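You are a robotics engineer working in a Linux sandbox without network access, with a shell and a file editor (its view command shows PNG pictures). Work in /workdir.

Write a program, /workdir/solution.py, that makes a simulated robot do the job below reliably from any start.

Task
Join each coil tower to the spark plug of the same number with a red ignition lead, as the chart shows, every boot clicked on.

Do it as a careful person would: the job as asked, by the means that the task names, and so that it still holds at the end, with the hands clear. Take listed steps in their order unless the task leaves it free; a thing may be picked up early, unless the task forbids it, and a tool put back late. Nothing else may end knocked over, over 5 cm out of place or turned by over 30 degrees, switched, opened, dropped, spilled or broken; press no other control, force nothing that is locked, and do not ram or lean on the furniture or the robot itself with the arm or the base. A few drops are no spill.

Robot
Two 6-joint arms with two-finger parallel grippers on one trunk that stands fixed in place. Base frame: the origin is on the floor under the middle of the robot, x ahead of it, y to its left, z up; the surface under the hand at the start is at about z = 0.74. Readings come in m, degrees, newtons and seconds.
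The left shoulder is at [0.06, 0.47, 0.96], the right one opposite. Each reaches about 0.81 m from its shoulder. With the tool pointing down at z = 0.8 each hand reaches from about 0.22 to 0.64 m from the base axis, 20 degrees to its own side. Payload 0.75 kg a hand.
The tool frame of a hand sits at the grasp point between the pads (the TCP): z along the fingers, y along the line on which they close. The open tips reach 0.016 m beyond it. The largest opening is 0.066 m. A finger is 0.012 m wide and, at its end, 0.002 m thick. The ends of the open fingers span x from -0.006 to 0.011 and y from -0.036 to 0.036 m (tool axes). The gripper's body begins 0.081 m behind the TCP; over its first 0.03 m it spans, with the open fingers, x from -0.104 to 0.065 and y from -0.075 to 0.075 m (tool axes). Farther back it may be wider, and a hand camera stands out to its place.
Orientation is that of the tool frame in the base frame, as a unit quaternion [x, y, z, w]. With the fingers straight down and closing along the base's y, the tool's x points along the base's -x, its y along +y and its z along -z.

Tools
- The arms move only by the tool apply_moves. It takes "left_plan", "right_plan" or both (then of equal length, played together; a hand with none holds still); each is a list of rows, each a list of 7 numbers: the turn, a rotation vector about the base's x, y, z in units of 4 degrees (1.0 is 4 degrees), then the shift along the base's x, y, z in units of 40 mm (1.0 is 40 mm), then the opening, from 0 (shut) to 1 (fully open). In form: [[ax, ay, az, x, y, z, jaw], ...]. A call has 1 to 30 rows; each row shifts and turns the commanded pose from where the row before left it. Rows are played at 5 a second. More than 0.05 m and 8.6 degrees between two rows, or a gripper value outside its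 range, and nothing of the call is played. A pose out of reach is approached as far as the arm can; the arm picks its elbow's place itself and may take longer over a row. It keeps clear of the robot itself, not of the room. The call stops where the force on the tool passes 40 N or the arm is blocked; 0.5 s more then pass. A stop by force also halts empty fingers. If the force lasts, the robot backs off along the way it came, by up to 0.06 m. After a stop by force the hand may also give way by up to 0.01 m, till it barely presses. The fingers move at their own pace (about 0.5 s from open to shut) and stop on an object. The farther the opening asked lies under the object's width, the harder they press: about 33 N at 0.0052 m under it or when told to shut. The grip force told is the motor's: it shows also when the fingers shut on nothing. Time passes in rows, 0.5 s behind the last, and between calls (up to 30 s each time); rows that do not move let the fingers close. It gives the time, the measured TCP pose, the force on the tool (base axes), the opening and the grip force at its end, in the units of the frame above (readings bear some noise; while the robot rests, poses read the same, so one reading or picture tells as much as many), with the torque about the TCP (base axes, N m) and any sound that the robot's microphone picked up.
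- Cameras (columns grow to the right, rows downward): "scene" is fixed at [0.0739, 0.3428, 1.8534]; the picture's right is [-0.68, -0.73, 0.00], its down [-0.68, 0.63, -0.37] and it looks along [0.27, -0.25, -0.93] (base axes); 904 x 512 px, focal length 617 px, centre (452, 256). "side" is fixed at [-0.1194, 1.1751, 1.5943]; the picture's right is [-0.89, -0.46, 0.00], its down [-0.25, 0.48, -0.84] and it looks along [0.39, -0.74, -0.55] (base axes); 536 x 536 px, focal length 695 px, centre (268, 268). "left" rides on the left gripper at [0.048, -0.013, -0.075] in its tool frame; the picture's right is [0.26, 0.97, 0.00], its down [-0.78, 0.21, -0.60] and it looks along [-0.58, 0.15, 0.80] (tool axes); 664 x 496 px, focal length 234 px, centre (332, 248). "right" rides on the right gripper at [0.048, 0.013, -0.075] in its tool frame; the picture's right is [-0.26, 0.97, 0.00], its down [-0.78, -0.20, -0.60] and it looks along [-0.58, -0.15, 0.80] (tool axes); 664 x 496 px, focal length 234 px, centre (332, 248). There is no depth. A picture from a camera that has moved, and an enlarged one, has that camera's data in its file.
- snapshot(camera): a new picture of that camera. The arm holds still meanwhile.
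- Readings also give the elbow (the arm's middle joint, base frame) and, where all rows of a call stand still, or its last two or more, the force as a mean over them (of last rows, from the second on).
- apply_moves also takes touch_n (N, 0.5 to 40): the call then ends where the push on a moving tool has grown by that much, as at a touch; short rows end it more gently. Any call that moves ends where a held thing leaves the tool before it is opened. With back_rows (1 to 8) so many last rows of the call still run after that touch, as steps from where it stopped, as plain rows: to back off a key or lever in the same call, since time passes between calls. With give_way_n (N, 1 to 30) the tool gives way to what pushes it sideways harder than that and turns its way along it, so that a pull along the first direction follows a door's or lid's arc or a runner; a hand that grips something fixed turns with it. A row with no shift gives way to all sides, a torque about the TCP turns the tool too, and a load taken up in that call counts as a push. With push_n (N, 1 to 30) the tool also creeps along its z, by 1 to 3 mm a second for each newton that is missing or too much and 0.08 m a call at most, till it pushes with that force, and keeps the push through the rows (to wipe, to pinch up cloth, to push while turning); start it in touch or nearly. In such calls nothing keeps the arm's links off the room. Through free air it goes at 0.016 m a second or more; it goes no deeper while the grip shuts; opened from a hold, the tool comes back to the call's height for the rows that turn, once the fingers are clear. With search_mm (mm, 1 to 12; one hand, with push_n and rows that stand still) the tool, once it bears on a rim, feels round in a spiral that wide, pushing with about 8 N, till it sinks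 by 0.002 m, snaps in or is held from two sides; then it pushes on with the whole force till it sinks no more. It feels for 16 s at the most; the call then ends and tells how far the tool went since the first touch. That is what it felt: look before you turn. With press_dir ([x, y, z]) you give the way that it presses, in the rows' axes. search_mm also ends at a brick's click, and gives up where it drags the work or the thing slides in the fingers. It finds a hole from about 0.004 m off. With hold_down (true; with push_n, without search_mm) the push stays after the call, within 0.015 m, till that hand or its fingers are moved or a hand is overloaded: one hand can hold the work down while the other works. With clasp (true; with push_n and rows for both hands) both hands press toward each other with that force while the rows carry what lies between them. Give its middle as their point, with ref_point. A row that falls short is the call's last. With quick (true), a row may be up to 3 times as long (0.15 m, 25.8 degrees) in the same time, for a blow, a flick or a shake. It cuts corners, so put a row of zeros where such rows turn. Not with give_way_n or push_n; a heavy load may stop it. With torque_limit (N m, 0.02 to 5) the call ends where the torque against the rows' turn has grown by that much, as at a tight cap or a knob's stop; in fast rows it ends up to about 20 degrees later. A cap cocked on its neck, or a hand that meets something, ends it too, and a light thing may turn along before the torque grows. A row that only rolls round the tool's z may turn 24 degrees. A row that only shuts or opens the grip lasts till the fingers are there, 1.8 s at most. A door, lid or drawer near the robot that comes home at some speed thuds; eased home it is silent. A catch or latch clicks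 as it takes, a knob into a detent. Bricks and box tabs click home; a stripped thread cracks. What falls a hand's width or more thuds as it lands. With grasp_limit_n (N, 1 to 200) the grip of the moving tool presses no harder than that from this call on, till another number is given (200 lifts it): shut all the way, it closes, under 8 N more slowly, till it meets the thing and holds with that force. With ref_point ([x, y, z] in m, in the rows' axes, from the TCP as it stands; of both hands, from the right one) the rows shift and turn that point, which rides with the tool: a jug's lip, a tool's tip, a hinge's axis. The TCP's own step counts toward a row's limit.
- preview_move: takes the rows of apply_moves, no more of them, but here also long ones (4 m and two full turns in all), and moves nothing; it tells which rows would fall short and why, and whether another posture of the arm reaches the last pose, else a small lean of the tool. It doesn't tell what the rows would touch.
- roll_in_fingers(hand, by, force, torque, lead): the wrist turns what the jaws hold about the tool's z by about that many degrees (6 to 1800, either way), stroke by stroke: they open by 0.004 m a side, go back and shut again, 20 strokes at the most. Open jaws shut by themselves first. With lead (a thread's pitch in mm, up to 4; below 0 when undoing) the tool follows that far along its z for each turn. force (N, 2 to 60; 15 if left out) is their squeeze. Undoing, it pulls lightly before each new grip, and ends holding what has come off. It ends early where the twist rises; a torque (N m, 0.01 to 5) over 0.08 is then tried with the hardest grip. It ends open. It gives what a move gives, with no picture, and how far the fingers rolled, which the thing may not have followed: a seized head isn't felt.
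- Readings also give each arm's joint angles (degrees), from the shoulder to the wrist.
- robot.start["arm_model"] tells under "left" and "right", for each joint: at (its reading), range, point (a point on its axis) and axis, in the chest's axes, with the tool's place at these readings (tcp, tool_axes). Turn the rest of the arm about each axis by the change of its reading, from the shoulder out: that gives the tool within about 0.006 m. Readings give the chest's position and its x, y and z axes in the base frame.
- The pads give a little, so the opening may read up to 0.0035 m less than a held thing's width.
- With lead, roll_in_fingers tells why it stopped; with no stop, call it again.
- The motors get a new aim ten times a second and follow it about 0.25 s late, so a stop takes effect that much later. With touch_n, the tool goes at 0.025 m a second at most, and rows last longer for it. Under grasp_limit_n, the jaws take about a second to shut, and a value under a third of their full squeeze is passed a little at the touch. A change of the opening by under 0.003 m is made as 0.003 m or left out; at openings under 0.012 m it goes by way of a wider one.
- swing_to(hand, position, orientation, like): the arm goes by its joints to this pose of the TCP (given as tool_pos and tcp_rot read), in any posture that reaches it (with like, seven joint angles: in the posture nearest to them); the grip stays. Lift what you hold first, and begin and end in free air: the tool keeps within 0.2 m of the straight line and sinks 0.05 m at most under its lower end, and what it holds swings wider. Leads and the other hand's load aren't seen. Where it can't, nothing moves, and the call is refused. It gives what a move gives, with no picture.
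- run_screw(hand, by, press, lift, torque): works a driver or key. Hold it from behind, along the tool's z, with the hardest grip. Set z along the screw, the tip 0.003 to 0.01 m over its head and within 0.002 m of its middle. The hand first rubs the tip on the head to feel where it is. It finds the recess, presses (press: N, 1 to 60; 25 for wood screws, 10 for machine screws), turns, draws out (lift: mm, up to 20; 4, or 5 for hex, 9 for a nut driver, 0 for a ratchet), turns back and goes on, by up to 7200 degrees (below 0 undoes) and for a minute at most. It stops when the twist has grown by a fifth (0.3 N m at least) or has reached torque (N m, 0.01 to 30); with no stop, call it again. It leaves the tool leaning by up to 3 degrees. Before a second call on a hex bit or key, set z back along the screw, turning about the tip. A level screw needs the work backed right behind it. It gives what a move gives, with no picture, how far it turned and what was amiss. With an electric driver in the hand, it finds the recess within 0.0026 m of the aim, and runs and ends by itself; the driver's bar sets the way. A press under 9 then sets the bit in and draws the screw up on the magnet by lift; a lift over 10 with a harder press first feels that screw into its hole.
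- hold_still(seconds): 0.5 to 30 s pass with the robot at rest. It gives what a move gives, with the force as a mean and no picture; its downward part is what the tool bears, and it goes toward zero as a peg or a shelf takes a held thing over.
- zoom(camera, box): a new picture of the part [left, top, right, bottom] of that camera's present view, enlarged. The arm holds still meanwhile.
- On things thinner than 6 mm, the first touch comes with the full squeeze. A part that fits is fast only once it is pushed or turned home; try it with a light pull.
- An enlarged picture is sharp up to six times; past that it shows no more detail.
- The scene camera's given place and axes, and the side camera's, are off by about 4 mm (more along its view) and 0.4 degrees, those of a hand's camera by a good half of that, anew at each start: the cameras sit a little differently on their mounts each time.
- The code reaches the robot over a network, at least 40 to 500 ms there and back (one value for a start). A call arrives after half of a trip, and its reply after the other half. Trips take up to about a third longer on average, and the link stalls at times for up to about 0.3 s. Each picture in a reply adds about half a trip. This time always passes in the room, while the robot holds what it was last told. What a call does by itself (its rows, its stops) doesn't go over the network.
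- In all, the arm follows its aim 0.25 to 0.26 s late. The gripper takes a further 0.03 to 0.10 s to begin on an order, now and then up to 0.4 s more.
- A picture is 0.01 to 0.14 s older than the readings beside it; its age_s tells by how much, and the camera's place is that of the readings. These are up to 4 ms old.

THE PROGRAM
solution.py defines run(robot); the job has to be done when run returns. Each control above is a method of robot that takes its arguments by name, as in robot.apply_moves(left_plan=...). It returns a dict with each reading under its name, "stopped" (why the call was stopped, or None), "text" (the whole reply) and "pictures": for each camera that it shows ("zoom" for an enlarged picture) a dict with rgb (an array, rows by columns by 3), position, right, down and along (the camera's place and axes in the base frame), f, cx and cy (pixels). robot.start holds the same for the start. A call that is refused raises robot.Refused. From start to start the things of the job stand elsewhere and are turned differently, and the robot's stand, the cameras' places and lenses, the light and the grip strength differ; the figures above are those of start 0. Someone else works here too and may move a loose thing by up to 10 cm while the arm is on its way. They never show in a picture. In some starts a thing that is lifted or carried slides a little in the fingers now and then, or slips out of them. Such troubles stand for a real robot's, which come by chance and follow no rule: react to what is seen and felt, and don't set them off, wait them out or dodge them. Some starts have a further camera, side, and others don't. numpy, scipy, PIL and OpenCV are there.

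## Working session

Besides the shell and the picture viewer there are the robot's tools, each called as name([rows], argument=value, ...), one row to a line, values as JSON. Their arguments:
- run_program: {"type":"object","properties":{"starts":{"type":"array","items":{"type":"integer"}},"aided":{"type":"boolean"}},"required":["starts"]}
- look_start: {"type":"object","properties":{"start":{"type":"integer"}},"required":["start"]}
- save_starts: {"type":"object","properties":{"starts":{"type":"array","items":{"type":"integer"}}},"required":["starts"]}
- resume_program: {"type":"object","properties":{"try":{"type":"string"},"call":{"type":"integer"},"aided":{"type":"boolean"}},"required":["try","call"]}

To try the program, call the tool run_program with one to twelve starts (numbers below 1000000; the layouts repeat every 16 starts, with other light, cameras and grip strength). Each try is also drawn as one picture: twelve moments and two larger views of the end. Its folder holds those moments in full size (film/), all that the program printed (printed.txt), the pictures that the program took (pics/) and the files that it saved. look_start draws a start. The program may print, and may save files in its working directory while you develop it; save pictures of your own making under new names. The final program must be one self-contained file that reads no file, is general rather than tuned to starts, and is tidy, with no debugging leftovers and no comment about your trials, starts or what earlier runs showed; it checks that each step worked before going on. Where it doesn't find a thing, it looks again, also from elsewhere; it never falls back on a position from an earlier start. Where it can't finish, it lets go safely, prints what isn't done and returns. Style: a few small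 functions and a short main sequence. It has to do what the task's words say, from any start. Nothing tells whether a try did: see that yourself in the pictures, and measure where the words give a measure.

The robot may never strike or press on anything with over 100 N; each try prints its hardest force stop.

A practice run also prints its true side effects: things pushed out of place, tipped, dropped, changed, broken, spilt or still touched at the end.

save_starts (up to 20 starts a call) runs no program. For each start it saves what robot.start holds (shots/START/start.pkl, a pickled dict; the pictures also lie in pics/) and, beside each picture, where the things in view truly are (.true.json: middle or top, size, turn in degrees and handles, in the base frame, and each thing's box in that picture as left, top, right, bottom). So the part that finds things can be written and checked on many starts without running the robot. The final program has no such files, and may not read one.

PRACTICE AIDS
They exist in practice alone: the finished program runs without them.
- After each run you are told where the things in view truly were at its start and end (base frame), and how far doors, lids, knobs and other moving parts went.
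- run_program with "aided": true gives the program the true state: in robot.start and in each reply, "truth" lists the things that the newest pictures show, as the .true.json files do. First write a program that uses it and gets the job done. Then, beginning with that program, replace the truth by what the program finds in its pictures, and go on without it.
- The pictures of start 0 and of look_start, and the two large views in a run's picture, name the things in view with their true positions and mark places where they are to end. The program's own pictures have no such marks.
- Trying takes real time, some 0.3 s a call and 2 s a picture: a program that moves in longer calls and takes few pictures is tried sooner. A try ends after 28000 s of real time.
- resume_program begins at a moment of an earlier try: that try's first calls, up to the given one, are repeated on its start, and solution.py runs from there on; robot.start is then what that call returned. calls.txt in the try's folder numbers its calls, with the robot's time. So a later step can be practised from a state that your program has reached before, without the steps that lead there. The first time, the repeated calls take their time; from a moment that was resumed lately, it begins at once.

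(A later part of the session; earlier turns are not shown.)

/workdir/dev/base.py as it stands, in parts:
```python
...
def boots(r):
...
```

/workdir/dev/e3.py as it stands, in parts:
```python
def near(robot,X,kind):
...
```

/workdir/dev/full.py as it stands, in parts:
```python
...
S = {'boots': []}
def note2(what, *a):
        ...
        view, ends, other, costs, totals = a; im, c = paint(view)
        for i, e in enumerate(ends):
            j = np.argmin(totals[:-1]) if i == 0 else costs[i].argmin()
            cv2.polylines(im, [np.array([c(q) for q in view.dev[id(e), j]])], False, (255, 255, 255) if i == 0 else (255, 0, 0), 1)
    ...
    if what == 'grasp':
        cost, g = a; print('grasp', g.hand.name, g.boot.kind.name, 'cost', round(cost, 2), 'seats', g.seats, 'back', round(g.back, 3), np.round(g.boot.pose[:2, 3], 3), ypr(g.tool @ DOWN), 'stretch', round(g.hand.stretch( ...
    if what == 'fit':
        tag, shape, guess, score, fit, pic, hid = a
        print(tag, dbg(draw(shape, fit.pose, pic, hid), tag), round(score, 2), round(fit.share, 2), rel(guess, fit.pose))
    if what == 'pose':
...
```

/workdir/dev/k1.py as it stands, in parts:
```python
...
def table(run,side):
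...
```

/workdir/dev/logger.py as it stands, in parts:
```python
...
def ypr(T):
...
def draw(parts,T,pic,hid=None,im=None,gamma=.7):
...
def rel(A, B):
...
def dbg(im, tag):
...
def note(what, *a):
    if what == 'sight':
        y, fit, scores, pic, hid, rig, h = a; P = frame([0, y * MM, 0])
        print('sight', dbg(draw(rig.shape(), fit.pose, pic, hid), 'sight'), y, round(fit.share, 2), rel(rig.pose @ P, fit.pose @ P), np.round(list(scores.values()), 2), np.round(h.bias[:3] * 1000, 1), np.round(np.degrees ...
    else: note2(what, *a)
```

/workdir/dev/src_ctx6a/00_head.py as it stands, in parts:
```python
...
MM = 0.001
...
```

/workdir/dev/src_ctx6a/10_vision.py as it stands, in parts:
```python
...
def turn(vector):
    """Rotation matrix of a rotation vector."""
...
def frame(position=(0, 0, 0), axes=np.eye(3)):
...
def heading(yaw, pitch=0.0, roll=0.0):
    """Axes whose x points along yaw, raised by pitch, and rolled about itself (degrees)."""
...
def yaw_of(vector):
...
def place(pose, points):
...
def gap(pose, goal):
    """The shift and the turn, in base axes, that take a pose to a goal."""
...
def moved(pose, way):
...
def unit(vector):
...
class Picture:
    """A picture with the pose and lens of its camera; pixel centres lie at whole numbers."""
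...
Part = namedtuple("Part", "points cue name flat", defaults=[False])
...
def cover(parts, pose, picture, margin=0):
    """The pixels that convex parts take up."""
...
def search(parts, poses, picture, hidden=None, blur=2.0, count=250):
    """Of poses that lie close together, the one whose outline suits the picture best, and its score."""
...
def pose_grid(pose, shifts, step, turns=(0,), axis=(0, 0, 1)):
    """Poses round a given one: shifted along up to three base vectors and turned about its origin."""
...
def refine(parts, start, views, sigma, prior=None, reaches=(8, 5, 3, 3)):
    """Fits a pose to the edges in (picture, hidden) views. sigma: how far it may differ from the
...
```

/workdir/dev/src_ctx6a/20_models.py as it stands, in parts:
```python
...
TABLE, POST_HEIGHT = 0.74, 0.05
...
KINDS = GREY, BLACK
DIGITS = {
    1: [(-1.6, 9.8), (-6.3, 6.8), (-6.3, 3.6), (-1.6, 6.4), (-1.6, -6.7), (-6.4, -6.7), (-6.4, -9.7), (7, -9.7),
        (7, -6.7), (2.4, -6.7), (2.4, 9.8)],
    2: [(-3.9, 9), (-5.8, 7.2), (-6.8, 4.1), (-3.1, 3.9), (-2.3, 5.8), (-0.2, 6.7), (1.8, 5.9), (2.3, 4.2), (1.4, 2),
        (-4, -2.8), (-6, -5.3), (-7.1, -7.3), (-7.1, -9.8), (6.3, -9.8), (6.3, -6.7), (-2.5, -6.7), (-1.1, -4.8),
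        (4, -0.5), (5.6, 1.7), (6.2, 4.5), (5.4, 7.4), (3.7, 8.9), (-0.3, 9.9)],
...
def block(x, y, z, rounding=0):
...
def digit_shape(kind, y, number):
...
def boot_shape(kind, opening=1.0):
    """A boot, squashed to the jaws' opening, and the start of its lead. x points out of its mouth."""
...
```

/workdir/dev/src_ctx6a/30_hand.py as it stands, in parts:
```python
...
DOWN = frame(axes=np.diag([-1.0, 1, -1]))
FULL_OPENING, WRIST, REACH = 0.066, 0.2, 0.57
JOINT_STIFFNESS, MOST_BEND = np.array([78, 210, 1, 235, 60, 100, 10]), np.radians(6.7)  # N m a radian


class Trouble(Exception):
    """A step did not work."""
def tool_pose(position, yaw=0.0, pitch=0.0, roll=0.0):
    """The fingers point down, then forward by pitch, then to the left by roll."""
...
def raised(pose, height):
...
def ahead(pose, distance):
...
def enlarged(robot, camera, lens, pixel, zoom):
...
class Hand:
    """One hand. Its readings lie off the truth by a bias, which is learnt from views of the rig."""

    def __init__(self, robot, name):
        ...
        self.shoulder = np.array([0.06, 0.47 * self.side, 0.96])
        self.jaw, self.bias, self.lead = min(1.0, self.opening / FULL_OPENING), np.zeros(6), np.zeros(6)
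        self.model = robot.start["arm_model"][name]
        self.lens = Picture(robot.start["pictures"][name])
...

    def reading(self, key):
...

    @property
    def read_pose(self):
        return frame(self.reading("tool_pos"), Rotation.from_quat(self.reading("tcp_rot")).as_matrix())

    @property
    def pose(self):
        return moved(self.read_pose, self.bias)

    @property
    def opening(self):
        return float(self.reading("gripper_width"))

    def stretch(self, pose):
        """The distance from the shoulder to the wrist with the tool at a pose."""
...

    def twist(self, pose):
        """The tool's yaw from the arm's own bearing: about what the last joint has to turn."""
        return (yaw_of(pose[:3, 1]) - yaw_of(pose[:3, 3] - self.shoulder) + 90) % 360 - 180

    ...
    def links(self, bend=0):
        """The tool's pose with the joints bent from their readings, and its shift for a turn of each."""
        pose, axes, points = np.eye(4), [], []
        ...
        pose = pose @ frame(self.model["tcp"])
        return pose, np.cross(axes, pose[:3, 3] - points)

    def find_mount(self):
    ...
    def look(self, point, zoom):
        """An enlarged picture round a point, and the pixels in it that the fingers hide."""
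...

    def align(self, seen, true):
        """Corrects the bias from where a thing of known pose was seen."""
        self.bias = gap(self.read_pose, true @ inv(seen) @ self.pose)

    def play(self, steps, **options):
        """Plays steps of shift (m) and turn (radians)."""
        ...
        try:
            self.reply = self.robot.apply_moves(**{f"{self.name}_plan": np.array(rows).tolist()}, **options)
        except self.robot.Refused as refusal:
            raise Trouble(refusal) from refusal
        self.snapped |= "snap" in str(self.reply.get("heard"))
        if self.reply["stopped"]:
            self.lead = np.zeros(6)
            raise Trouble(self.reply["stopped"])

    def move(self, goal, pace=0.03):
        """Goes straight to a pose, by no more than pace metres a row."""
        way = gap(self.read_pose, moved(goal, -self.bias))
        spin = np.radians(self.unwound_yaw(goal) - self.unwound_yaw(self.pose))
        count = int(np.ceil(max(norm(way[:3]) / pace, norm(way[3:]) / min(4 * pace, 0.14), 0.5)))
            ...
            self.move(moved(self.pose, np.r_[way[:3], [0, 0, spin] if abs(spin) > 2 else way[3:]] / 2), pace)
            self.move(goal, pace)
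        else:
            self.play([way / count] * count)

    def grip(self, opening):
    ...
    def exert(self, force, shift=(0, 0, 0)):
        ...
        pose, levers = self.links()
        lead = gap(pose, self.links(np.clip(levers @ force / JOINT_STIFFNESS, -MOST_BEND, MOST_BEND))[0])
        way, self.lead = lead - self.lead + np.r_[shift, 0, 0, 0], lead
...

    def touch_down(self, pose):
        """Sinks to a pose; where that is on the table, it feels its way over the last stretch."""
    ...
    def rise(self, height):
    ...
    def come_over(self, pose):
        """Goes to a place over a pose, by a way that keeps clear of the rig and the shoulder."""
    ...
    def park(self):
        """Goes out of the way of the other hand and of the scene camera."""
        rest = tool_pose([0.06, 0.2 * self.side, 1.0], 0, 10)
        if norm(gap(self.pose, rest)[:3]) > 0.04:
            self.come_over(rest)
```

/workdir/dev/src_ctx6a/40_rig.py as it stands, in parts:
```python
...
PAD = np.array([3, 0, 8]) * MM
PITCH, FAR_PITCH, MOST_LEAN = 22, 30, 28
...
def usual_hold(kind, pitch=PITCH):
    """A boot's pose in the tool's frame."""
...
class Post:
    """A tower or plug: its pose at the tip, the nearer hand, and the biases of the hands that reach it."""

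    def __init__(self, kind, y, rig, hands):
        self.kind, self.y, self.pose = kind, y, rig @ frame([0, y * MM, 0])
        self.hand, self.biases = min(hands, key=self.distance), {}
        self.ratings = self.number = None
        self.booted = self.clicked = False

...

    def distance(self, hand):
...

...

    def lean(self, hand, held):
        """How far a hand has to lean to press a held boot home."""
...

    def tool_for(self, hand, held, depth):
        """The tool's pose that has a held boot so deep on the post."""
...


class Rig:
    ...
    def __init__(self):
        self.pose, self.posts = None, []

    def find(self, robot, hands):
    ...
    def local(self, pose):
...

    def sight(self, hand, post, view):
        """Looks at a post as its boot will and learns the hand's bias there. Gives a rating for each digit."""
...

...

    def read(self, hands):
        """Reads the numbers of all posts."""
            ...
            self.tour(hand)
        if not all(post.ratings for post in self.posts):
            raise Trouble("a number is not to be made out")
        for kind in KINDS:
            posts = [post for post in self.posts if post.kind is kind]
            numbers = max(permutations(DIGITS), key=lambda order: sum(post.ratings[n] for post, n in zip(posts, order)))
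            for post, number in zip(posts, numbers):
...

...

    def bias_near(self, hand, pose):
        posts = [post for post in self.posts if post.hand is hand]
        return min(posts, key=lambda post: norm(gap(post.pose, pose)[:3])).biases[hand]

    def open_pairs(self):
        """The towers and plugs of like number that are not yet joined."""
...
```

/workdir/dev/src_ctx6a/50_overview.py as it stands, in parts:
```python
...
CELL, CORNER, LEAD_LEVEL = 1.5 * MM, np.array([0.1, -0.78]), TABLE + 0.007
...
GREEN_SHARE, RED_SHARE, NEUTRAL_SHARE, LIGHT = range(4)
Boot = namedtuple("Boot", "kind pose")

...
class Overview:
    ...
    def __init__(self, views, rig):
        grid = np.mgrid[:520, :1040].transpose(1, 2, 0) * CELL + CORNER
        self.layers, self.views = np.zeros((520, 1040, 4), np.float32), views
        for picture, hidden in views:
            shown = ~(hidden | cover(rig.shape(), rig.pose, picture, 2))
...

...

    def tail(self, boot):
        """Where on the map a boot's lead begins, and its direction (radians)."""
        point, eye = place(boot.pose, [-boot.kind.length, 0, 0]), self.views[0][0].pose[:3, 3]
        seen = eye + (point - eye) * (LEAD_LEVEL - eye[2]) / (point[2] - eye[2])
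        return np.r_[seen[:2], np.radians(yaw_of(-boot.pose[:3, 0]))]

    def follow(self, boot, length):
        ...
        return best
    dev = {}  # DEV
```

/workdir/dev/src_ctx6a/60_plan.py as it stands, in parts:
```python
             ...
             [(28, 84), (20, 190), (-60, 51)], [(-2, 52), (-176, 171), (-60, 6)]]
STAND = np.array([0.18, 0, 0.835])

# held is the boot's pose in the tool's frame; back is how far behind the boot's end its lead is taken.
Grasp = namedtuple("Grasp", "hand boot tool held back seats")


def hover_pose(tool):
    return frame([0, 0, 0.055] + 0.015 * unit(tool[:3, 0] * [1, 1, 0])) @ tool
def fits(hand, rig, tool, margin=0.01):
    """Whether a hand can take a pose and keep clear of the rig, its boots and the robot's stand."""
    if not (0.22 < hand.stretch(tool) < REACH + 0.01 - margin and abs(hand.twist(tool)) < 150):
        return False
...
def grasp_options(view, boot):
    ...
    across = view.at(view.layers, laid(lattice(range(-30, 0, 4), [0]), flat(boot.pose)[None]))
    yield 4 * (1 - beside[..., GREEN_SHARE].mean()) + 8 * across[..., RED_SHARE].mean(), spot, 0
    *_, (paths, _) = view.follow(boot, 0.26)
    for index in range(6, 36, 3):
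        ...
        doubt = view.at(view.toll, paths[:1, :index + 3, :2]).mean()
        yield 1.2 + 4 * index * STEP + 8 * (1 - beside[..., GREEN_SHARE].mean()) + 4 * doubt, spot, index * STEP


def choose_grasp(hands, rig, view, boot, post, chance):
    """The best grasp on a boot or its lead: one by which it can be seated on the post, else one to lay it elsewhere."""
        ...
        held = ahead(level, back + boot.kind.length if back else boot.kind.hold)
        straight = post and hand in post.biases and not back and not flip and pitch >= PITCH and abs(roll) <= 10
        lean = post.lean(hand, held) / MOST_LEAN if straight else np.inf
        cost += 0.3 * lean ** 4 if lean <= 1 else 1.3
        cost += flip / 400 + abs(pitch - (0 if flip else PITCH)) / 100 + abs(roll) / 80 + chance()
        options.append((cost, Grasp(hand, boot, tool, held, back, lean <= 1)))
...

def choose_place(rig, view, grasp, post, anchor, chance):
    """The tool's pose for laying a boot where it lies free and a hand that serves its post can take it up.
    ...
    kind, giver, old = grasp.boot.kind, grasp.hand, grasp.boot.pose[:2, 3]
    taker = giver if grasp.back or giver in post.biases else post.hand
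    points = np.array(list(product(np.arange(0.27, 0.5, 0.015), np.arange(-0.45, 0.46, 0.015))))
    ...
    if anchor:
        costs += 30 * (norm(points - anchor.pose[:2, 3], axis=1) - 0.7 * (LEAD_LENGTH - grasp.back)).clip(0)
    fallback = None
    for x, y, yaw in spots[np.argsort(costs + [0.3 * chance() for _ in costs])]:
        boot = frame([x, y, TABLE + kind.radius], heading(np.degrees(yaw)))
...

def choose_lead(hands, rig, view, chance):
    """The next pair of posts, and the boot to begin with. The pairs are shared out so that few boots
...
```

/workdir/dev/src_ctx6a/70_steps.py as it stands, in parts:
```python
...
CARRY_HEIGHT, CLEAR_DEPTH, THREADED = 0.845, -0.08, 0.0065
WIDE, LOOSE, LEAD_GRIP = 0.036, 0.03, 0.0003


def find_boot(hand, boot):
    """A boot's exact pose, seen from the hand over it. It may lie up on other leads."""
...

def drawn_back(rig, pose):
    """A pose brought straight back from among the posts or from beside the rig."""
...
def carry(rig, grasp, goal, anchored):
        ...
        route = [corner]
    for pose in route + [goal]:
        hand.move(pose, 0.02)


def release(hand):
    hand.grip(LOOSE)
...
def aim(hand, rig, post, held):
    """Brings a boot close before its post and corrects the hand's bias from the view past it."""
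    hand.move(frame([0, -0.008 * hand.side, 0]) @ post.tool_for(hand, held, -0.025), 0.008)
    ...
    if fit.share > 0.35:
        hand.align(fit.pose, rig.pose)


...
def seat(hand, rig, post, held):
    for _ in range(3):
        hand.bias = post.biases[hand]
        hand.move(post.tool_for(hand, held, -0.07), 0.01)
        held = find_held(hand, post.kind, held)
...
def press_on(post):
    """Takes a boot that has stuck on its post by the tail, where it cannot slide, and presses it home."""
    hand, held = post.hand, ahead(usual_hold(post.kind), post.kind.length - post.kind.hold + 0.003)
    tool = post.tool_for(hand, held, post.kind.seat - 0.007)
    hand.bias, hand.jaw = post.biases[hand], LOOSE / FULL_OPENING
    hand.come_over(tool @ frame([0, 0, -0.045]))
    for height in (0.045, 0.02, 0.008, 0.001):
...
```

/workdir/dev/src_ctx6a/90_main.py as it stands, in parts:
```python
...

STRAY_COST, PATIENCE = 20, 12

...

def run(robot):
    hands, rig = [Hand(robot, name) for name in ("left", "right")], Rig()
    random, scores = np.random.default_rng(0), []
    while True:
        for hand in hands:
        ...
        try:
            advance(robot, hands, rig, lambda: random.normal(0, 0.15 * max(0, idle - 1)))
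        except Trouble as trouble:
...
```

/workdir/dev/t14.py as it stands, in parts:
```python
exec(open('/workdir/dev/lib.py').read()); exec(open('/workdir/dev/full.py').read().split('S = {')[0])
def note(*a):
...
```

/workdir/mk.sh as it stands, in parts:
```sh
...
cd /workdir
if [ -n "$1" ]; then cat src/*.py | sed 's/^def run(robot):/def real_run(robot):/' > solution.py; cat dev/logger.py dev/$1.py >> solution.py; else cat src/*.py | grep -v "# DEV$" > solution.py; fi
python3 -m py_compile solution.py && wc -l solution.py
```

View /workdir/pics/m.png

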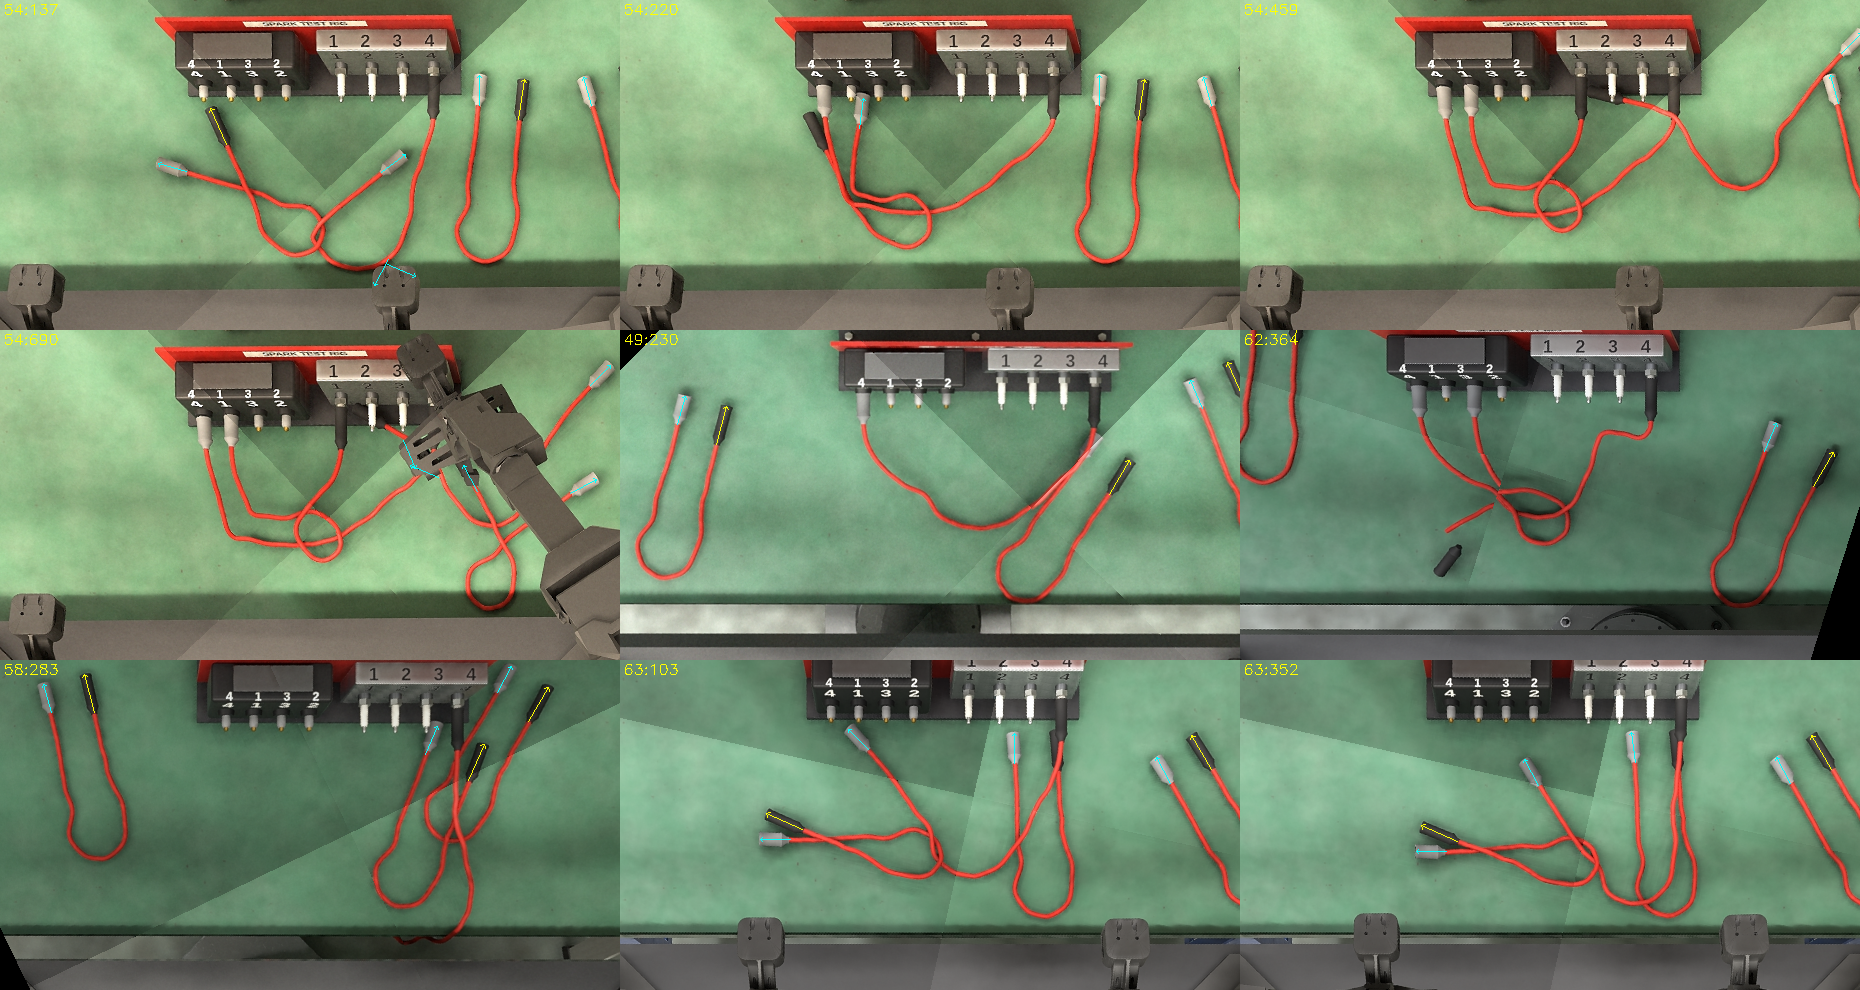

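```bash
cd /workdir && python3 - <<'E'
import re
def sub(path, pairs):
    s=open(path).read()
    for a,b in pairs:
        assert s.count(a)==1,(path,a,s.count(a)); s=s.replace(a,b)
    open(path,'w').write(s)

sub('src/30_hand.py',[
("""FULL_OPENING, WRIST, REACH = 0.066, 0.2, 0.57
JOINT_STIFFNESS, MOST_BEND = np.array([78, 210, 1, 235, 60, 100, 10]), np.radians(6.7)  # N m a radian
""","""FULL_OPENING, WRIST, LINK, REACH = 0.066, 0.2, 0.303, 0.57
JOINT_STIFFNESS, MOST_BEND = np.array([78, 210, 1, 235, 60, 100, 10]), np.radians(6.7)  # N m a radian
OFFSET_DOUBT = np.diag(np.r_[np.radians([2] * 7), [3 * MM] * 3] ** 2)
SIGHT_DOUBT = np.diag(np.r_[[1.5 * MM] * 3, np.radians([0.4] * 3)] ** 2)
"""),
('''    """One hand. Its readings lie off the truth by a bias, which is learnt from views of the rig."""''',
 '''    """One hand. Its readings lie off the truth by offsets of the joints, which are learnt from views of the rig."""'''),
("""        self.jaw, self.bias, self.lead = min(1.0, self.opening / FULL_OPENING), np.zeros(6), np.zeros(6)
""","""        self.jaw, self.lead, self.trim = min(1.0, self.opening / FULL_OPENING), np.zeros(6), np.zeros(6)
        self.offsets, self.doubt = np.zeros(10), OFFSET_DOUBT
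"""),
("""    @property
    def pose(self):
""","""    @property
    def slopes(self):
        \"\"\"How the tool shifts and turns with each joint's offset, and with a shift of the whole arm.\"\"\"
        return np.c_[self.links()[1].T, np.eye(6, 3)]

    @property
    def bias(self):
        return self.slopes @ self.offsets + self.trim

    @property
    def pose(self):
"""),
("""    def twist(self, pose):
""","""    def wrist_bend(self, pose):
        \"\"\"How far the tool points down from the line of the forearm. Near 0 the wrist spins round.\"\"\"
        way = place(pose, [0, 0, -WRIST]) - self.shoulder
        out = unit(way * [1, 1, 0])
        forearm = np.arctan2(-way[2], way @ out) + np.arccos(min(1, norm(way) / (2 * LINK)))
        return np.degrees(np.arctan2(-pose[2, 2], pose[:3, 2] @ out) - forearm)

    def twist(self, pose):
"""),
("""and its shift for a turn of each.""","""and how it moves for a turn of each."""),
("""        return pose, np.cross(axes, pose[:3, 3] - points)
""","""        return pose, np.c_[np.cross(axes, pose[:3, 3] - points), axes]
"""),
("""    def align(self, seen, true):
        \"\"\"Corrects the bias from where a thing of known pose was seen.\"\"\"
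        self.bias = gap(self.read_pose, true @ inv(seen) @ self.pose)

""","""    def error(self, seen, true):
        \"\"\"How far the hand is from where it is thought to be, if a thing is seen off its true pose.\"\"\"
        return gap(self.pose, true @ inv(seen) @ self.pose)

    def learn(self, error):
        gain = self.doubt @ self.slopes.T @ inv(self.slopes @ self.doubt @ self.slopes.T + SIGHT_DOUBT)
        self.offsets, self.doubt = self.offsets + gain @ error, self.doubt - gain @ self.slopes @ self.doubt

    def order(self, control, **arguments):
        try:
            self.reply = control(**arguments)
        except self.robot.Refused as refusal:
            raise Trouble(refusal) from refusal
        self.snapped |= "snap" in str(self.reply.get("heard"))
        if self.reply["stopped"]:
            self.lead = np.zeros(6)
            raise Trouble(self.reply["stopped"])

"""),
("""        try:
            self.reply = self.robot.apply_moves(**{f"{self.name}_plan": np.array(rows).tolist()}, **options)
        except self.robot.Refused as refusal:
            raise Trouble(refusal) from refusal
        self.snapped |= "snap" in str(self.reply.get("heard"))
        if self.reply["stopped"]:
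            self.lead = np.zeros(6)
            raise Trouble(self.reply["stopped"])
""","""        self.order(self.robot.apply_moves, **{f"{self.name}_plan": np.array(rows).tolist()}, **options)
"""),
("""        way = gap(self.read_pose, moved(goal, -self.bias))
""","""        target = moved(goal, -self.bias)
        way = gap(self.read_pose, target)
"""),
("""            self.move(goal, pace)
        else:
            self.play([way / count] * count)
""","""            return self.move(goal, pace)
        self.play([way / count] * count)
        if norm(gap(self.read_pose, target) * np.repeat([1, WRIST], 3)) > 0.05:
            raise Trouble(f"the {self.name} hand falls short")
"""),
("""np.clip(levers @ force / JOINT_STIFFNESS""","""np.clip(levers[:, :3] @ force / JOINT_STIFFNESS"""),
("""        \"\"\"Goes out of the way of the other hand and of the scene camera.\"\"\"
        rest = tool_pose([0.06, 0.2 * self.side, 1.0], 0, 10)
""","""        \"\"\"Goes out of the way of the other hand and of the scene camera, and turns a flipped forearm back.\"\"\"
        rest = tool_pose([0.06, 0.2 * self.side, 1.0], 0, 10)
        if abs(self.reading("joint angles")[4]) > 100:
            with suppress(Trouble):
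                self.rise(0.98)
            self.order(self.robot.swing_to, hand=self.name, position=rest[:3, 3].tolist(), like=self.model["at"],
                       orientation=Rotation.from_matrix(rest[:3, :3]).as_quat().tolist())
"""),
])

s=open('src/40_rig.py').read()
a=s.index("    def sight(self"); b=s.index("    def read(self")
s=s[:a]+'''    def sight(self, hand, spot, view, span):
        """Learns a hand's offsets from a look at a spot of the rig, which may show up to span off its place."""
        for shift in ((0, 0, 0), (-0.015, 0.01, 0.01), (-0.01, -0.01, 0.02)):
            hand.move(frame(shift) @ view, 0.02)
            picture, hidden = hand.look(spot[:3, 3], 1.2 if span > 0.02 else 2)
            poses = pose_grid(spot, span * picture.pose[:3, :2].T, 1.2 * MM + span / 40, span * np.arange(-150, 151, 50), picture.pose[:3, 2])
            pose, _ = search(self.shape(), poses @ inv(spot) @ self.pose, picture, hidden, picture.f / 150)
            fit = refine(self.shape(), pose, [(picture, hidden)], [0.02] * 3 + [5] * 3, None, (16, 12, 8, 5, 3, 3))
            note("sight", spot, fit, picture, hidden, self, hand)  # DEV
            if fit.share > 0.45:
                hand.learn(hand.error(fit.pose, self.pose))
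                return pose_grid(fit.pose, 1.5 * MM * fit.pose[:3, 1:3].T, 0.5 * MM), picture, hidden
        raise Trouble(f"the {hand.name} hand does not make out the rig")

    def tour(self, hand):
        """Has a hand look at the whole rig, then at each post that it can reach as its boot will."""
        hand.jaw, hand.offsets, hand.doubt = 1.0, np.zeros(10), OFFSET_DOUBT
        middle = self.pose @ frame([0.03, 0.1 * hand.side, 0])
        view = tool_pose(middle[:3, 3] + [-0.13, 0, 0.14], 0, 15)
        hand.come_over(view)
        self.sight(hand, middle, view, 0.06)
        for post in sorted((post for post in self.posts if hand in post.hands), key=lambda post: post.distance(hand)):
            held = usual_hold(post.kind, PITCH if hand is post.hands[0] else FAR_PITCH)
            seen = self.sight(hand, post.pose @ frame([0.02, 0, 0.01]), raised(post.tool_for(hand, held, -0.04), 0.012), 0.015)
            post.ratings += [search([digit_shape(post.kind, post.y, number)], *seen)[1] for number in DIGITS]
            note("digits", post)  # DEV
        hand.park()

'''+s[b:]
open('src/40_rig.py','w').write(s)
sub('src/40_rig.py',[
('''    """A tower or plug: its pose at the tip, the nearer hand, and the biases of the hands that reach it."""''',
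 '''    """A tower or plug: its pose at the tip, the hands that reach it, and how much its number looks like each digit."""'''),
("""        self.hand, self.biases = min(hands, key=self.distance), {}
        self.ratings = self.number = None
""","""        near, far = sorted(hands, key=self.distance)
        self.hands = [near, far] if self.lean(far, usual_hold(kind, FAR_PITCH)) <= MOST_LEAN else [near]
        self.ratings, self.number = np.zeros(len(DIGITS)), None
"""),
("""        self.pose, self.posts = None, []
""","""        self.pose, self.posts, self.resting = None, [], {}
"""),
("""        if not all(post.ratings for post in self.posts):
""","""        if any(post.ratings.max() < 0.5 for post in self.posts):
"""),
("sum(post.ratings[n] for","sum(post.ratings[n - 1] for"),
("""    def bias_near(self, hand, pose):
        posts = [post for post in self.posts if post.hand is hand]
        return min(posts, key=lambda post: norm(gap(post.pose, pose)[:3])).biases[hand]

""",""),
])

sub('src/50_overview.py',[
('''Boot = namedtuple("Boot", "kind pose")''','''Boot = namedtuple("Boot", "kind pose seen", defaults=[True])'''),
("""        self.layers, self.views = np.zeros((520, 1040, 4), np.float32), views
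""","""        self.layers, self.eye = np.zeros((520, 1040, 4), np.float32), views[0][0].pose[:3, 3]
        self.views = views  # DEV
"""),
("""        point, eye = place(boot.pose, [-boot.kind.length, 0, 0]), self.views[0][0].pose[:3, 3]
        seen = eye + (point - eye) * (LEAD_LEVEL - eye[2]) / (point[2] - eye[2])
        return np.r_[seen[:2], np.radians(yaw_of(-boot.pose[:3, 0]))]
""","""        seen = self.at_level(place(boot.pose, [-boot.kind.length, 0, 0]), LEAD_LEVEL)
        return np.r_[seen[:2], np.radians(yaw_of(-boot.pose[:3, 0]))]
"""),
("""    def tail(self, boot):
""","""    def at_level(self, point, level):
        \"\"\"The point at another height that the camera would see in the same place.\"\"\"
        return self.eye + (point - self.eye) * (level - self.eye[2]) / (point[2] - self.eye[2])

    def tail(self, boot):
"""),
("""    dev = {}  # DEV
""","""
    def last_seen(self, boot, kind):
        \"\"\"Stands for the boot of some kind that is hidden at the other end of a boot's lead.\"\"\"
        *_, (paths, _) = self.follow(boot, LEAD_LENGTH)
        x, y, yaw = paths[0, np.argmin(np.cumsum(self.at(self.toll, paths[:1, :, :2])[0] - 0.3))]
        return Boot(kind, ahead(frame([x, y, LEAD_LEVEL], heading(np.degrees(yaw))), kind.length), False)

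    def leads(self, count):
        \"\"\"The boots of up to count loose leads: two each, or one where the other is hidden.\"\"\"
        greys, blacks = ([boot for boot in self.boots if boot.kind is kind] for kind in KINDS)
        costs = np.array([self.links(boot, blacks) for boot in greys]).reshape(len(greys), len(blacks))
        matches = sorted(zip(*linear_sum_assignment(costs)), key=lambda match: costs[match])
        leads = [[greys[row], blacks[column]] for row, column in matches]
        return (leads + [[boot] for boot in self.boots if not any(boot is end for lead in leads for end in lead)])[:count]
    dev = {}  # DEV
"""),
])

s=open('src/60_plan.py').read()
s=s[:s.index("def choose_lead(")]+'''def effort(boot, post):
    """How hard it is to bring a boot to a post; over 1 where it has to change hands."""
    tool = boot.pose @ inv(usual_hold(boot.kind, FAR_PITCH))
    return min((hand.stretch(tool) > REACH) + post.distance(hand) ** 4 for hand in post.hands)


def choose_lead(rig, view, idle):
    """The next lead and its pair of posts. The pairs are shared out so that few boots have to change hands;
    those that do go early, while the table is free, but no lead is laid over loose boots."""
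    pairs = rig.open_pairs()
    leads = view.leads(len(pairs))
    if not leads:
        raise Trouble("no loose boot is to be seen")
    places = [[rig.local(boot.pose)[1] for boot in lead] for lead in leads]
    efforts = np.array([[sum(effort(boot, pair[boot.kind.name]) for boot in lead) for pair in pairs] for lead in leads])
    options = []
    for row, column in zip(*linear_sum_assignment(efforts * [[1 + 0.1 * abs(np.mean(ys))] for ys in places])):
        span = places[row] + [(post.y + 70 * post.kind.side) * MM for post in pairs[column].values()]
        covered = sum(min(span) < y < max(span) for other, ys in enumerate(places) if other != row for y in ys)
        urgency = efforts[row, column] - 2 * covered - abs(np.mean(places[row])) + 3 * chance(idle)
        options.append((urgency, leads[row], pairs[column]))
    note("leads", options, places)  # DEV
    return max(options, key=lambda option: option[0])[1:]


def choose_end(hands, rig, view, lead, pair, idle):
    """The boot to move next: the one that has to cross over, unless seating it would drag the other under a lead."""
    side = np.sign(sum(rig.local(boot.pose)[1] for boot in lead))
    far, *near = sorted(lead, key=lambda boot: side * boot.kind.side)
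    post = pair[far.kind.name]
    drags = any(other.booted and side * (other.y - post.y) > TRAILING_DISTANCE / MM for other in rig.posts)
    return near[0] if near and drags and choose_grasp(hands, rig, view, far, post, 0).seats else far
'''
open('src/60_plan.py','w').write(s)
sub('src/60_plan.py',[
("""STAND = np.array([0.18, 0, 0.835])
""","""STAND = np.array([0.18, 0, 0.835])
TRAILING_DISTANCE = 0.19
DICE = np.random.default_rng(0)
"""),
("""def hover_pose(tool):""","""def chance(idle):
    \"\"\"Noise on a cost, so that other ways get their turn after some steps without progress.\"\"\"
    return DICE.normal(0, 0.15 * max(0, idle - 1))


def hover_pose(tool):"""),
("""and abs(hand.twist(tool)) < 150):""","""and abs(hand.twist(tool)) < 150 and hand.wrist_bend(tool) > 7):"""),
("""    yield 4 * (1 - beside[..., GREEN_SHARE].mean()) + 8 * across[..., RED_SHARE].mean(), spot, 0
""","""    if boot.seen:
        yield 2 * (1 - beside[..., GREEN_SHARE].mean()) + 2 * across[..., RED_SHARE].mean(), spot, 0
"""),
("yield 1.2 + 4 * index","yield 1.6 + 4 * index"),
("def choose_grasp(hands, rig, view, boot, post, chance):","def choose_grasp(hands, rig, view, boot, post, idle):"),
("hand in post.biases and","hand in post.hands and"),
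("abs(roll) / 80 + chance()","abs(roll) / 80 + chance(idle)"),
("def choose_place(rig, view, grasp, post, anchor, chance):","def choose_place(rig, view, grasp, post, anchor, idle):"),
("giver in post.biases else post.hand","giver in post.hands else post.hands[0]"),
("costs += 30 * (norm(points - anchor","costs += 100 * (norm(points - anchor"),
("0.3 * chance() for","0.3 * chance(idle) for"),
])

s=open('src/70_steps.py').read()
a=s.index("def find_boot("); b=s.index("def drawn_back(")
s=s[:a]+'''def red_pixels(picture):
    return cv2.blur(colour_layers(picture)[..., RED_SHARE], (9, 9)) > 0.1


def find_boot(hand, view, boot):
    """A boot's exact pose, seen from the hand over it, and whether a lead runs over it or close by."""
    shape, half = boot_shape(boot.kind), boot.kind.length / 2
    middle = ahead(boot.pose, -half)
    picture, hidden = hand.look(middle[:3, 3], 1.8)
    leads, found = red_pixels(picture), []
    for height, pitch in product((0, 0.01, 0.02, 0.03, 0.04), (-14, 0, 14)):
        pose = frame(view.at_level(middle[:3, 3], middle[2, 3] + height), middle[:3, :3] @ heading(0, pitch))
        poses = ahead(pose_grid(pose, 0.012 * np.eye(3)[:2], 2 * MM, range(-15, 16, 5)), half)
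        found.append(search(shape, poses, picture, hidden | leads, picture.f / 100, 100))
    found.sort(key=lambda option: -option[1])
    fit = max((refine(shape, pose, [(picture, hidden | leads)], [5 * MM] * 4 + [8, 6], None, (8, 5, 3, 3)) for pose, _ in found[:4]),
              key=lambda fit: fit.share)
    crowded = leads[cover([Part(block((-boot.kind.hold / MM - 12, 0), (-20, 20), (0, 40)), None, "room")], fit.pose, picture)].mean() > 0.02
    note("fit", "lying", shape, boot.pose, found[0][1], fit, picture, hidden | leads, crowded)  # DEV
    if fit.share < 0.55 or found[0][1] < 0.35:
        raise Trouble("the boot is not where it was seen")
    return fit.pose, crowded


def find_held(hand, kind, held):
    """A held boot's exact pose in the tool's frame."""
    shape, guess, pad = boot_shape(kind, hand.opening), hand.pose @ held, place(hand.pose, PAD)
    picture, hidden = hand.look(place(guess, [-kind.length / 2, 0, 0]), 2.5)
    tilted = [frame(pad, turn(guess[:3, 1] * np.radians(angle))) @ frame(-pad) @ guess for angle in range(-18, 19, 3)]
    poses = np.concatenate([pose_grid(pose, [guess[:3, 0] * 0.014, guess[:3, 2] * 0.008], MM) for pose in tilted])
    pose, score = search(shape, poses, picture, hidden, picture.f / 130, 150)
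    fit = refine(shape, pose, [(picture, hidden)], [4 * MM, MM, 3 * MM, 0.01, 4, 1.5])
    body = cover(shape[:2], fit.pose, picture) & ~hidden
    note("fit", "held", shape, guess, score, fit, picture, hidden, round((red_pixels(picture) & body).sum() / (1 + body.sum()), 2))  # DEV
    if fit.share < 0.5 or (red_pixels(picture) & body).sum() > 0.3 * body.sum():
        raise Trouble("the boot does not lie right in the fingers")
    return inv(hand.pose) @ fit.pose


def part_leads(hand, tool, kind):
    """Comes down onto a boot with the fingers together and opens them there, to push other leads aside."""
    hand.grip(0.002)
    for height in (0.04, 0.021):
        hand.move(raised(tool, height), 0.008)
    hand.grip(2 * kind.radius + 0.01)


def pick(rig, view, grasp):
    hand, boot, tool = grasp.hand, grasp.boot, grasp.tool
    hand.jaw = (LOOSE if grasp.back else WIDE) / FULL_OPENING
    hand.come_over(hover_pose(tool))
    hand.move(hover_pose(tool), 0.02)
    if not grasp.back:
        pose, crowded = find_boot(hand, view, boot)
        tool = pose @ inv(boot.pose) @ tool
        if not fits(hand, rig, tool, 0):
            raise Trouble("the boot lies out of the hand's way")
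        if crowded:
            part_leads(hand, tool, boot.kind)
    hand.touch_down(tool)
    note("pose", "down", hand, tool)  # DEV
    hand.grip(0)
    hand.rise(CARRY_HEIGHT)
    note("pose", "lifted", hand, tool)  # DEV
    thinnest, thickest = (LEAD_GRIP, 0.009) if grasp.back else (0.008, 2 * boot.kind.radius + 0.002)
    if not thinnest < hand.opening < thickest:
        raise Trouble("the grasp failed")


'''+s[b:]
open('src/70_steps.py','w').write(s)
sub('src/70_steps.py',[
("WIDE, LOOSE, LEAD_GRIP = 0.036, 0.03, 0.0003","WIDE, LOOSE, LEAD_GRIP, MOST_PULL = 0.036, 0.03, 0.0003, 20"),
("""    for pose in route + [goal]:
        hand.move(pose, 0.02)
""","""    for pose in route + [goal]:
        if norm(hand.reading("force")) > MOST_PULL:
            raise Trouble("the lead is caught")
        hand.move(pose, 0.02)
"""),
("corrects the hand's bias from","trims the hand's pose by"),
("        hand.align(fit.pose, rig.pose)\n","        hand.trim = hand.error(fit.pose, rig.pose)\n"),
("        hand.bias = post.biases[hand]\n","        hand.trim = np.zeros(6)\n"),
("hand, held = post.hand, ahead(","hand, held = post.hands[0], ahead("),
("    hand.bias, hand.jaw = post.biases[hand], LOOSE / FULL_OPENING\n","    hand.jaw = LOOSE / FULL_OPENING\n"),
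])

s=open('src/90_main.py').read()
a=s.index("STRAY_COST, PATIENCE"); b=s.index("def run(robot)")
s=s[:a]+'''STRAY_COST, RESTING_COST, PATIENCE = 20, 6, 12


def quarters(robot, hands):
    """The scene camera's view in four enlarged parts, each with the pixels that the hands hide."""
    lens = Picture(robot.start["pictures"]["scene"])
    pictures = [enlarged(robot, "scene", lens, lens.size * middle, 2) for middle in product((0.25, 0.75), repeat=2)]
    grippers = [Part(place(hand.pose, GRIPPER), None, "gripper") for hand in hands]
    return [(picture, cover(grippers, np.eye(4), picture, 16)) for picture in pictures]


def peek(hand, rig):
    """A hand's view of the table round its end of the rig."""
    spot = place(rig.pose, [0.06, 0.24 * hand.side, -POST_HEIGHT])
    hand.jaw = 1.0
    hand.come_over(tool_pose(spot + [-0.1, 0, 0.2], 0, 15))
    view = hand.look(spot, 1.5)
    hand.park()
    return view


def survey(robot, hands, rig):
    """A map of the table. Where boots are missing, the hands fill in what the rig hides."""
    view = Overview(quarters(robot, hands), rig)
    if len(view.boots) < sum(not post.booted for post in rig.posts):
        peeks = [peek(hand, rig) for hand in hands]
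        view = Overview(quarters(robot, hands) + peeks, rig)
    note("view", view, robot)  # DEV
    return view


def partner(rig, view, anchor, kind):
    """The loose boot on the lead that hangs from a post, and by how much it beats the next best.
    A boot that still rests where it did before this lead was begun is less likely."""
    own, other = ([boot for boot in view.boots if boot.kind is wanted] for wanted in (anchor.kind, kind))
    ends = [Boot(anchor.kind, ahead(anchor.pose, anchor.kind.seat))] + own
    count = len(rig.open_pairs())
    costs = np.array([view.links(end, other) for end in ends])
    costs[0] += [RESTING_COST * any(norm(gap(boot.pose, old.pose)[:2]) < 0.006 for old in rig.resting.get(count, ())) for boot in other]
    rest, totals = np.minimum(costs[1:], STRAY_COST) - STRAY_COST, []
    for index, cost in enumerate([*costs[0], STRAY_COST * (3 if len(other) >= count else 1)]):
        others = rest[:, np.arange(len(other)) != index]
        totals.append(cost + others[linear_sum_assignment(others)].sum())
    note("partner", view, ends, other, costs, totals)  # DEV
    best = int(np.argmin(totals))
    if best == len(other):
        return view.last_seen(ends[0], kind), 0
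    return other[best], np.delete(totals, best).min() - totals[best]


def move_boot(hands, rig, view, boot, post, idle, anchor=None, sure=True):
    """Seats a boot on its post, or lays it where that can be done next."""
    grasp = choose_grasp(hands, rig, view, boot, post if sure else None, idle)
    hand = grasp.hand
    goal = post.tool_for(hand, grasp.held, -0.07) if grasp.seats else choose_place(rig, view, grasp, post, anchor, idle)
    note("goal", grasp, post, goal)  # DEV
    pick(rig, view, grasp)
    carry(rig, grasp, goal, anchor)
    if grasp.seats:
        seat(hand, rig, post, grasp.held)
    else:
        hand.touch_down(goal)
    release(hand)


def begin_lead(hands, rig, view, idle):
    """Moves a boot of a loose lead."""
    rig.resting.setdefault(len(rig.open_pairs()), view.boots)
    lead, pair = choose_lead(rig, view, idle)
    boot = choose_end(hands, rig, view, lead, pair, idle)
    move_boot(hands, rig, view, boot, pair[boot.kind.name], idle)


def finish_lead(hands, rig, view, anchor, idle):
    """Moves the loose boot of the lead that hangs from a post; it is seated only once it is surely that lead's."""
    post = next(post for post in rig.posts if post.number == anchor.number and post is not anchor)
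    boot, margin = partner(rig, view, anchor, post.kind)
    move_boot(hands, rig, view, boot, post, idle, anchor, margin > (4 if idle < 3 else 1))


def advance(robot, hands, rig, idle):
    """Does the next step of the job; idle counts the steps since the last progress."""
    stuck = [post for post in rig.posts if post.booted and not post.clicked]
    anchors = [post for pair in rig.open_pairs() for post in pair.values() if post.booted]
    if not rig.posts:
        rig.find(robot, hands)
    elif not rig.posts[0].number:
        rig.read(hands)
    elif stuck:
        press_on(stuck[0])
    elif anchors:
        finish_lead(hands, rig, survey(robot, hands, rig), anchors[0], idle)
    else:
        begin_lead(hands, rig, survey(robot, hands, rig), idle)


'''+s[b:]
s=s.replace("    random, scores = np.random.default_rng(0), []\n","    scores = []\n").replace("lambda: random.normal(0, 0.15 * max(0, idle - 1)))","idle)")
open('src/90_main.py','w').write(s)

sub('dev/logger.py',[("""        y, fit, scores, pic, hid, rig, h = a; P = frame([0, y * MM, 0])
        print('sight', dbg(draw(rig.shape(), fit.pose, pic, hid), 'sight'), y, round(fit.share, 2), rel(rig.pose @ P, fit.pose @ P), np.round(list(scores.values()), 2), np.round(h.bias[:3] * 1000, 1), np.round(np.degrees(h.bias[3:]), 1), ypr(h.pose @ DOWN))
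""","""        spot, fit, pic, hid, rig, h = a; P = inv(rig.pose) @ spot
        print('sight', dbg(draw(rig.shape(), fit.pose, pic, hid), 'sight'), h.name[0], round(P[1, 3] * 1000), round(fit.share, 2), rel(rig.pose @ P, fit.pose @ P), np.round(np.degrees(h.offsets[:7]), 1))
    elif what == 'digits': print('sight digits', np.round(a[0].ratings, 2))
""")])
sub('dev/full.py',[
("""        cost, g = a; print('grasp', g.hand.name, g.boot.kind.name, 'cost', round(cost, 2), 'seats', g.seats, 'back', round(g.back, 3), np.round(g.boot.pose[:2, 3], 3), ypr(g.tool @ DOWN), 'stretch', round(g.hand.stretch(g.tool), 3))
""","""        S['cost'] = a[0]
    if what == 'goal':
        g, post, goal = a; B = goal @ g.held
        print('grasp', g.hand.name[0], post, 'c', round(S['cost'], 1), f'back {g.back:.2f}' if g.back else '', '' if g.boot.seen else 'HIDDEN', np.round(g.boot.pose[:2, 3], 2), ypr(g.tool @ DOWN).round(), 'SEAT' if g.seats else f'LAY {np.round(B[:2, 3], 2)} {ypr(B)[0]}')
    if what == 'leads':
        print('partner leads', *[f"{u:.1f}:#{p['tower'].number}{np.round(ys, 2)}" for (u, l, p), ys in zip(*a)])
"""),
("""        tag, shape, guess, score, fit, pic, hid = a
""","""        tag, shape, guess, score, fit, pic, hid, extra = a
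"""),
("rel(guess, fit.pose))","rel(guess, fit.pose), extra)"),
("""        for i, e in enumerate(ends):
""","""        n = 0
        for i, e in enumerate(ends if other else []):
"""),
])
E
./mk.sh full; cat dev/t8.py | head -20; python3 -c "
import pickle; d=pickle.load(open('/workdir/dev/rigs.pkl','rb')); print(type(d), len(d)); print(list(d.items())[0] if isinstance(d,dict) else d[0])"; ls shots shots/0 shots/0/pics
```

```text
1334 solution.py
exec(open('/workdir/dev/lib.py').read())
def note(w,*a):
    if w=='boot': print('   ',a[0].name,a[1],a[2])
def mkrig(pose):
    r=Rig.__new__(Rig); r.pose=pose; r.posts=[Post(k,y,pose) for k in KINDS for y in k.posts]; return r
def paint(o):
    L=o.layers; im=np.dstack([L[...,2]*.5+.3*L[...,2]*L[...,3],L[...,0]*.4+L[...,2]*.5+.3*L[...,2]*L[...,3],L[...,1]+L[...,2]*.5+.3*L[...,2]*L[...,3]])
    im=np.ascontiguousarray((im.clip(0,1)*255).astype(np.uint8))
    c=lambda p: tuple(np.round((np.asarray(p)[:2]-CORNER)/CELL)[::-1].astype(int))
    for b in o.boots: cv2.arrowedLine(im,c(place(b.pose,[-b.kind.length,0,0])),c(b.pose[:3,3]),(255,255,0) if b.kind is GREY else (0,255,255),1)
    return im,c
if __name__=='__main__':
  ims=[]
  for run in sorted(glob.glob('runs/012_start1[678]')+glob.glob('runs/013_*')):
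    r=pickle.load(open(run+'/rig.pkl','rb')); rig=mkrig(r[0] if isinstance(r,tuple) else r)
    ps=[pic(f) for f in sorted(glob.glob(run+'/pics/*_zoom.json'))[:4]]
    print(run); t=time.time(); o=Overview([(p,False) for p in ps],rig); t1=time.time()
    G=[b for b in o.boots if b.kind is GREY]; B=[b for b in o.boots if b.kind is BLACK]
    C=np.array([o.links(g,B) for g in G]); print(C.round(1), round(t1-t,1), round(time.time()-t1,1))
    im,c=paint(o)
<class 'dict'> 16
(0, array([[ 9.99999123e-01,  1.32194962e-03,  7.85635197e-05,
         5.05448733e-01],
       [-1.32191816e-03,  9.99999047e-01, -3.99124389e-04,
         7.58671564e-02],
       [-7.90910671e-05,  3.99020184e-04,  9.99999917e-01,
         7.89880800e-01],
       [ 0.00000000e+00,  0.00000000e+00,  0.00000000e+00,
         1.00000000e+00]]))
shots:
0
1
10
11
12
13
14
15
2
3
4
5
6
7
8
9

shots/0:
pics
start.pkl

shots/0/pics:
000_left.json
000_left.png
000_left.true.json
000_right.json
000_right.png
000_right.true.json
000_scene.json
000_scene.png
000_scene.true.json
000_side.json
000_side.png
000_side.true.json
```

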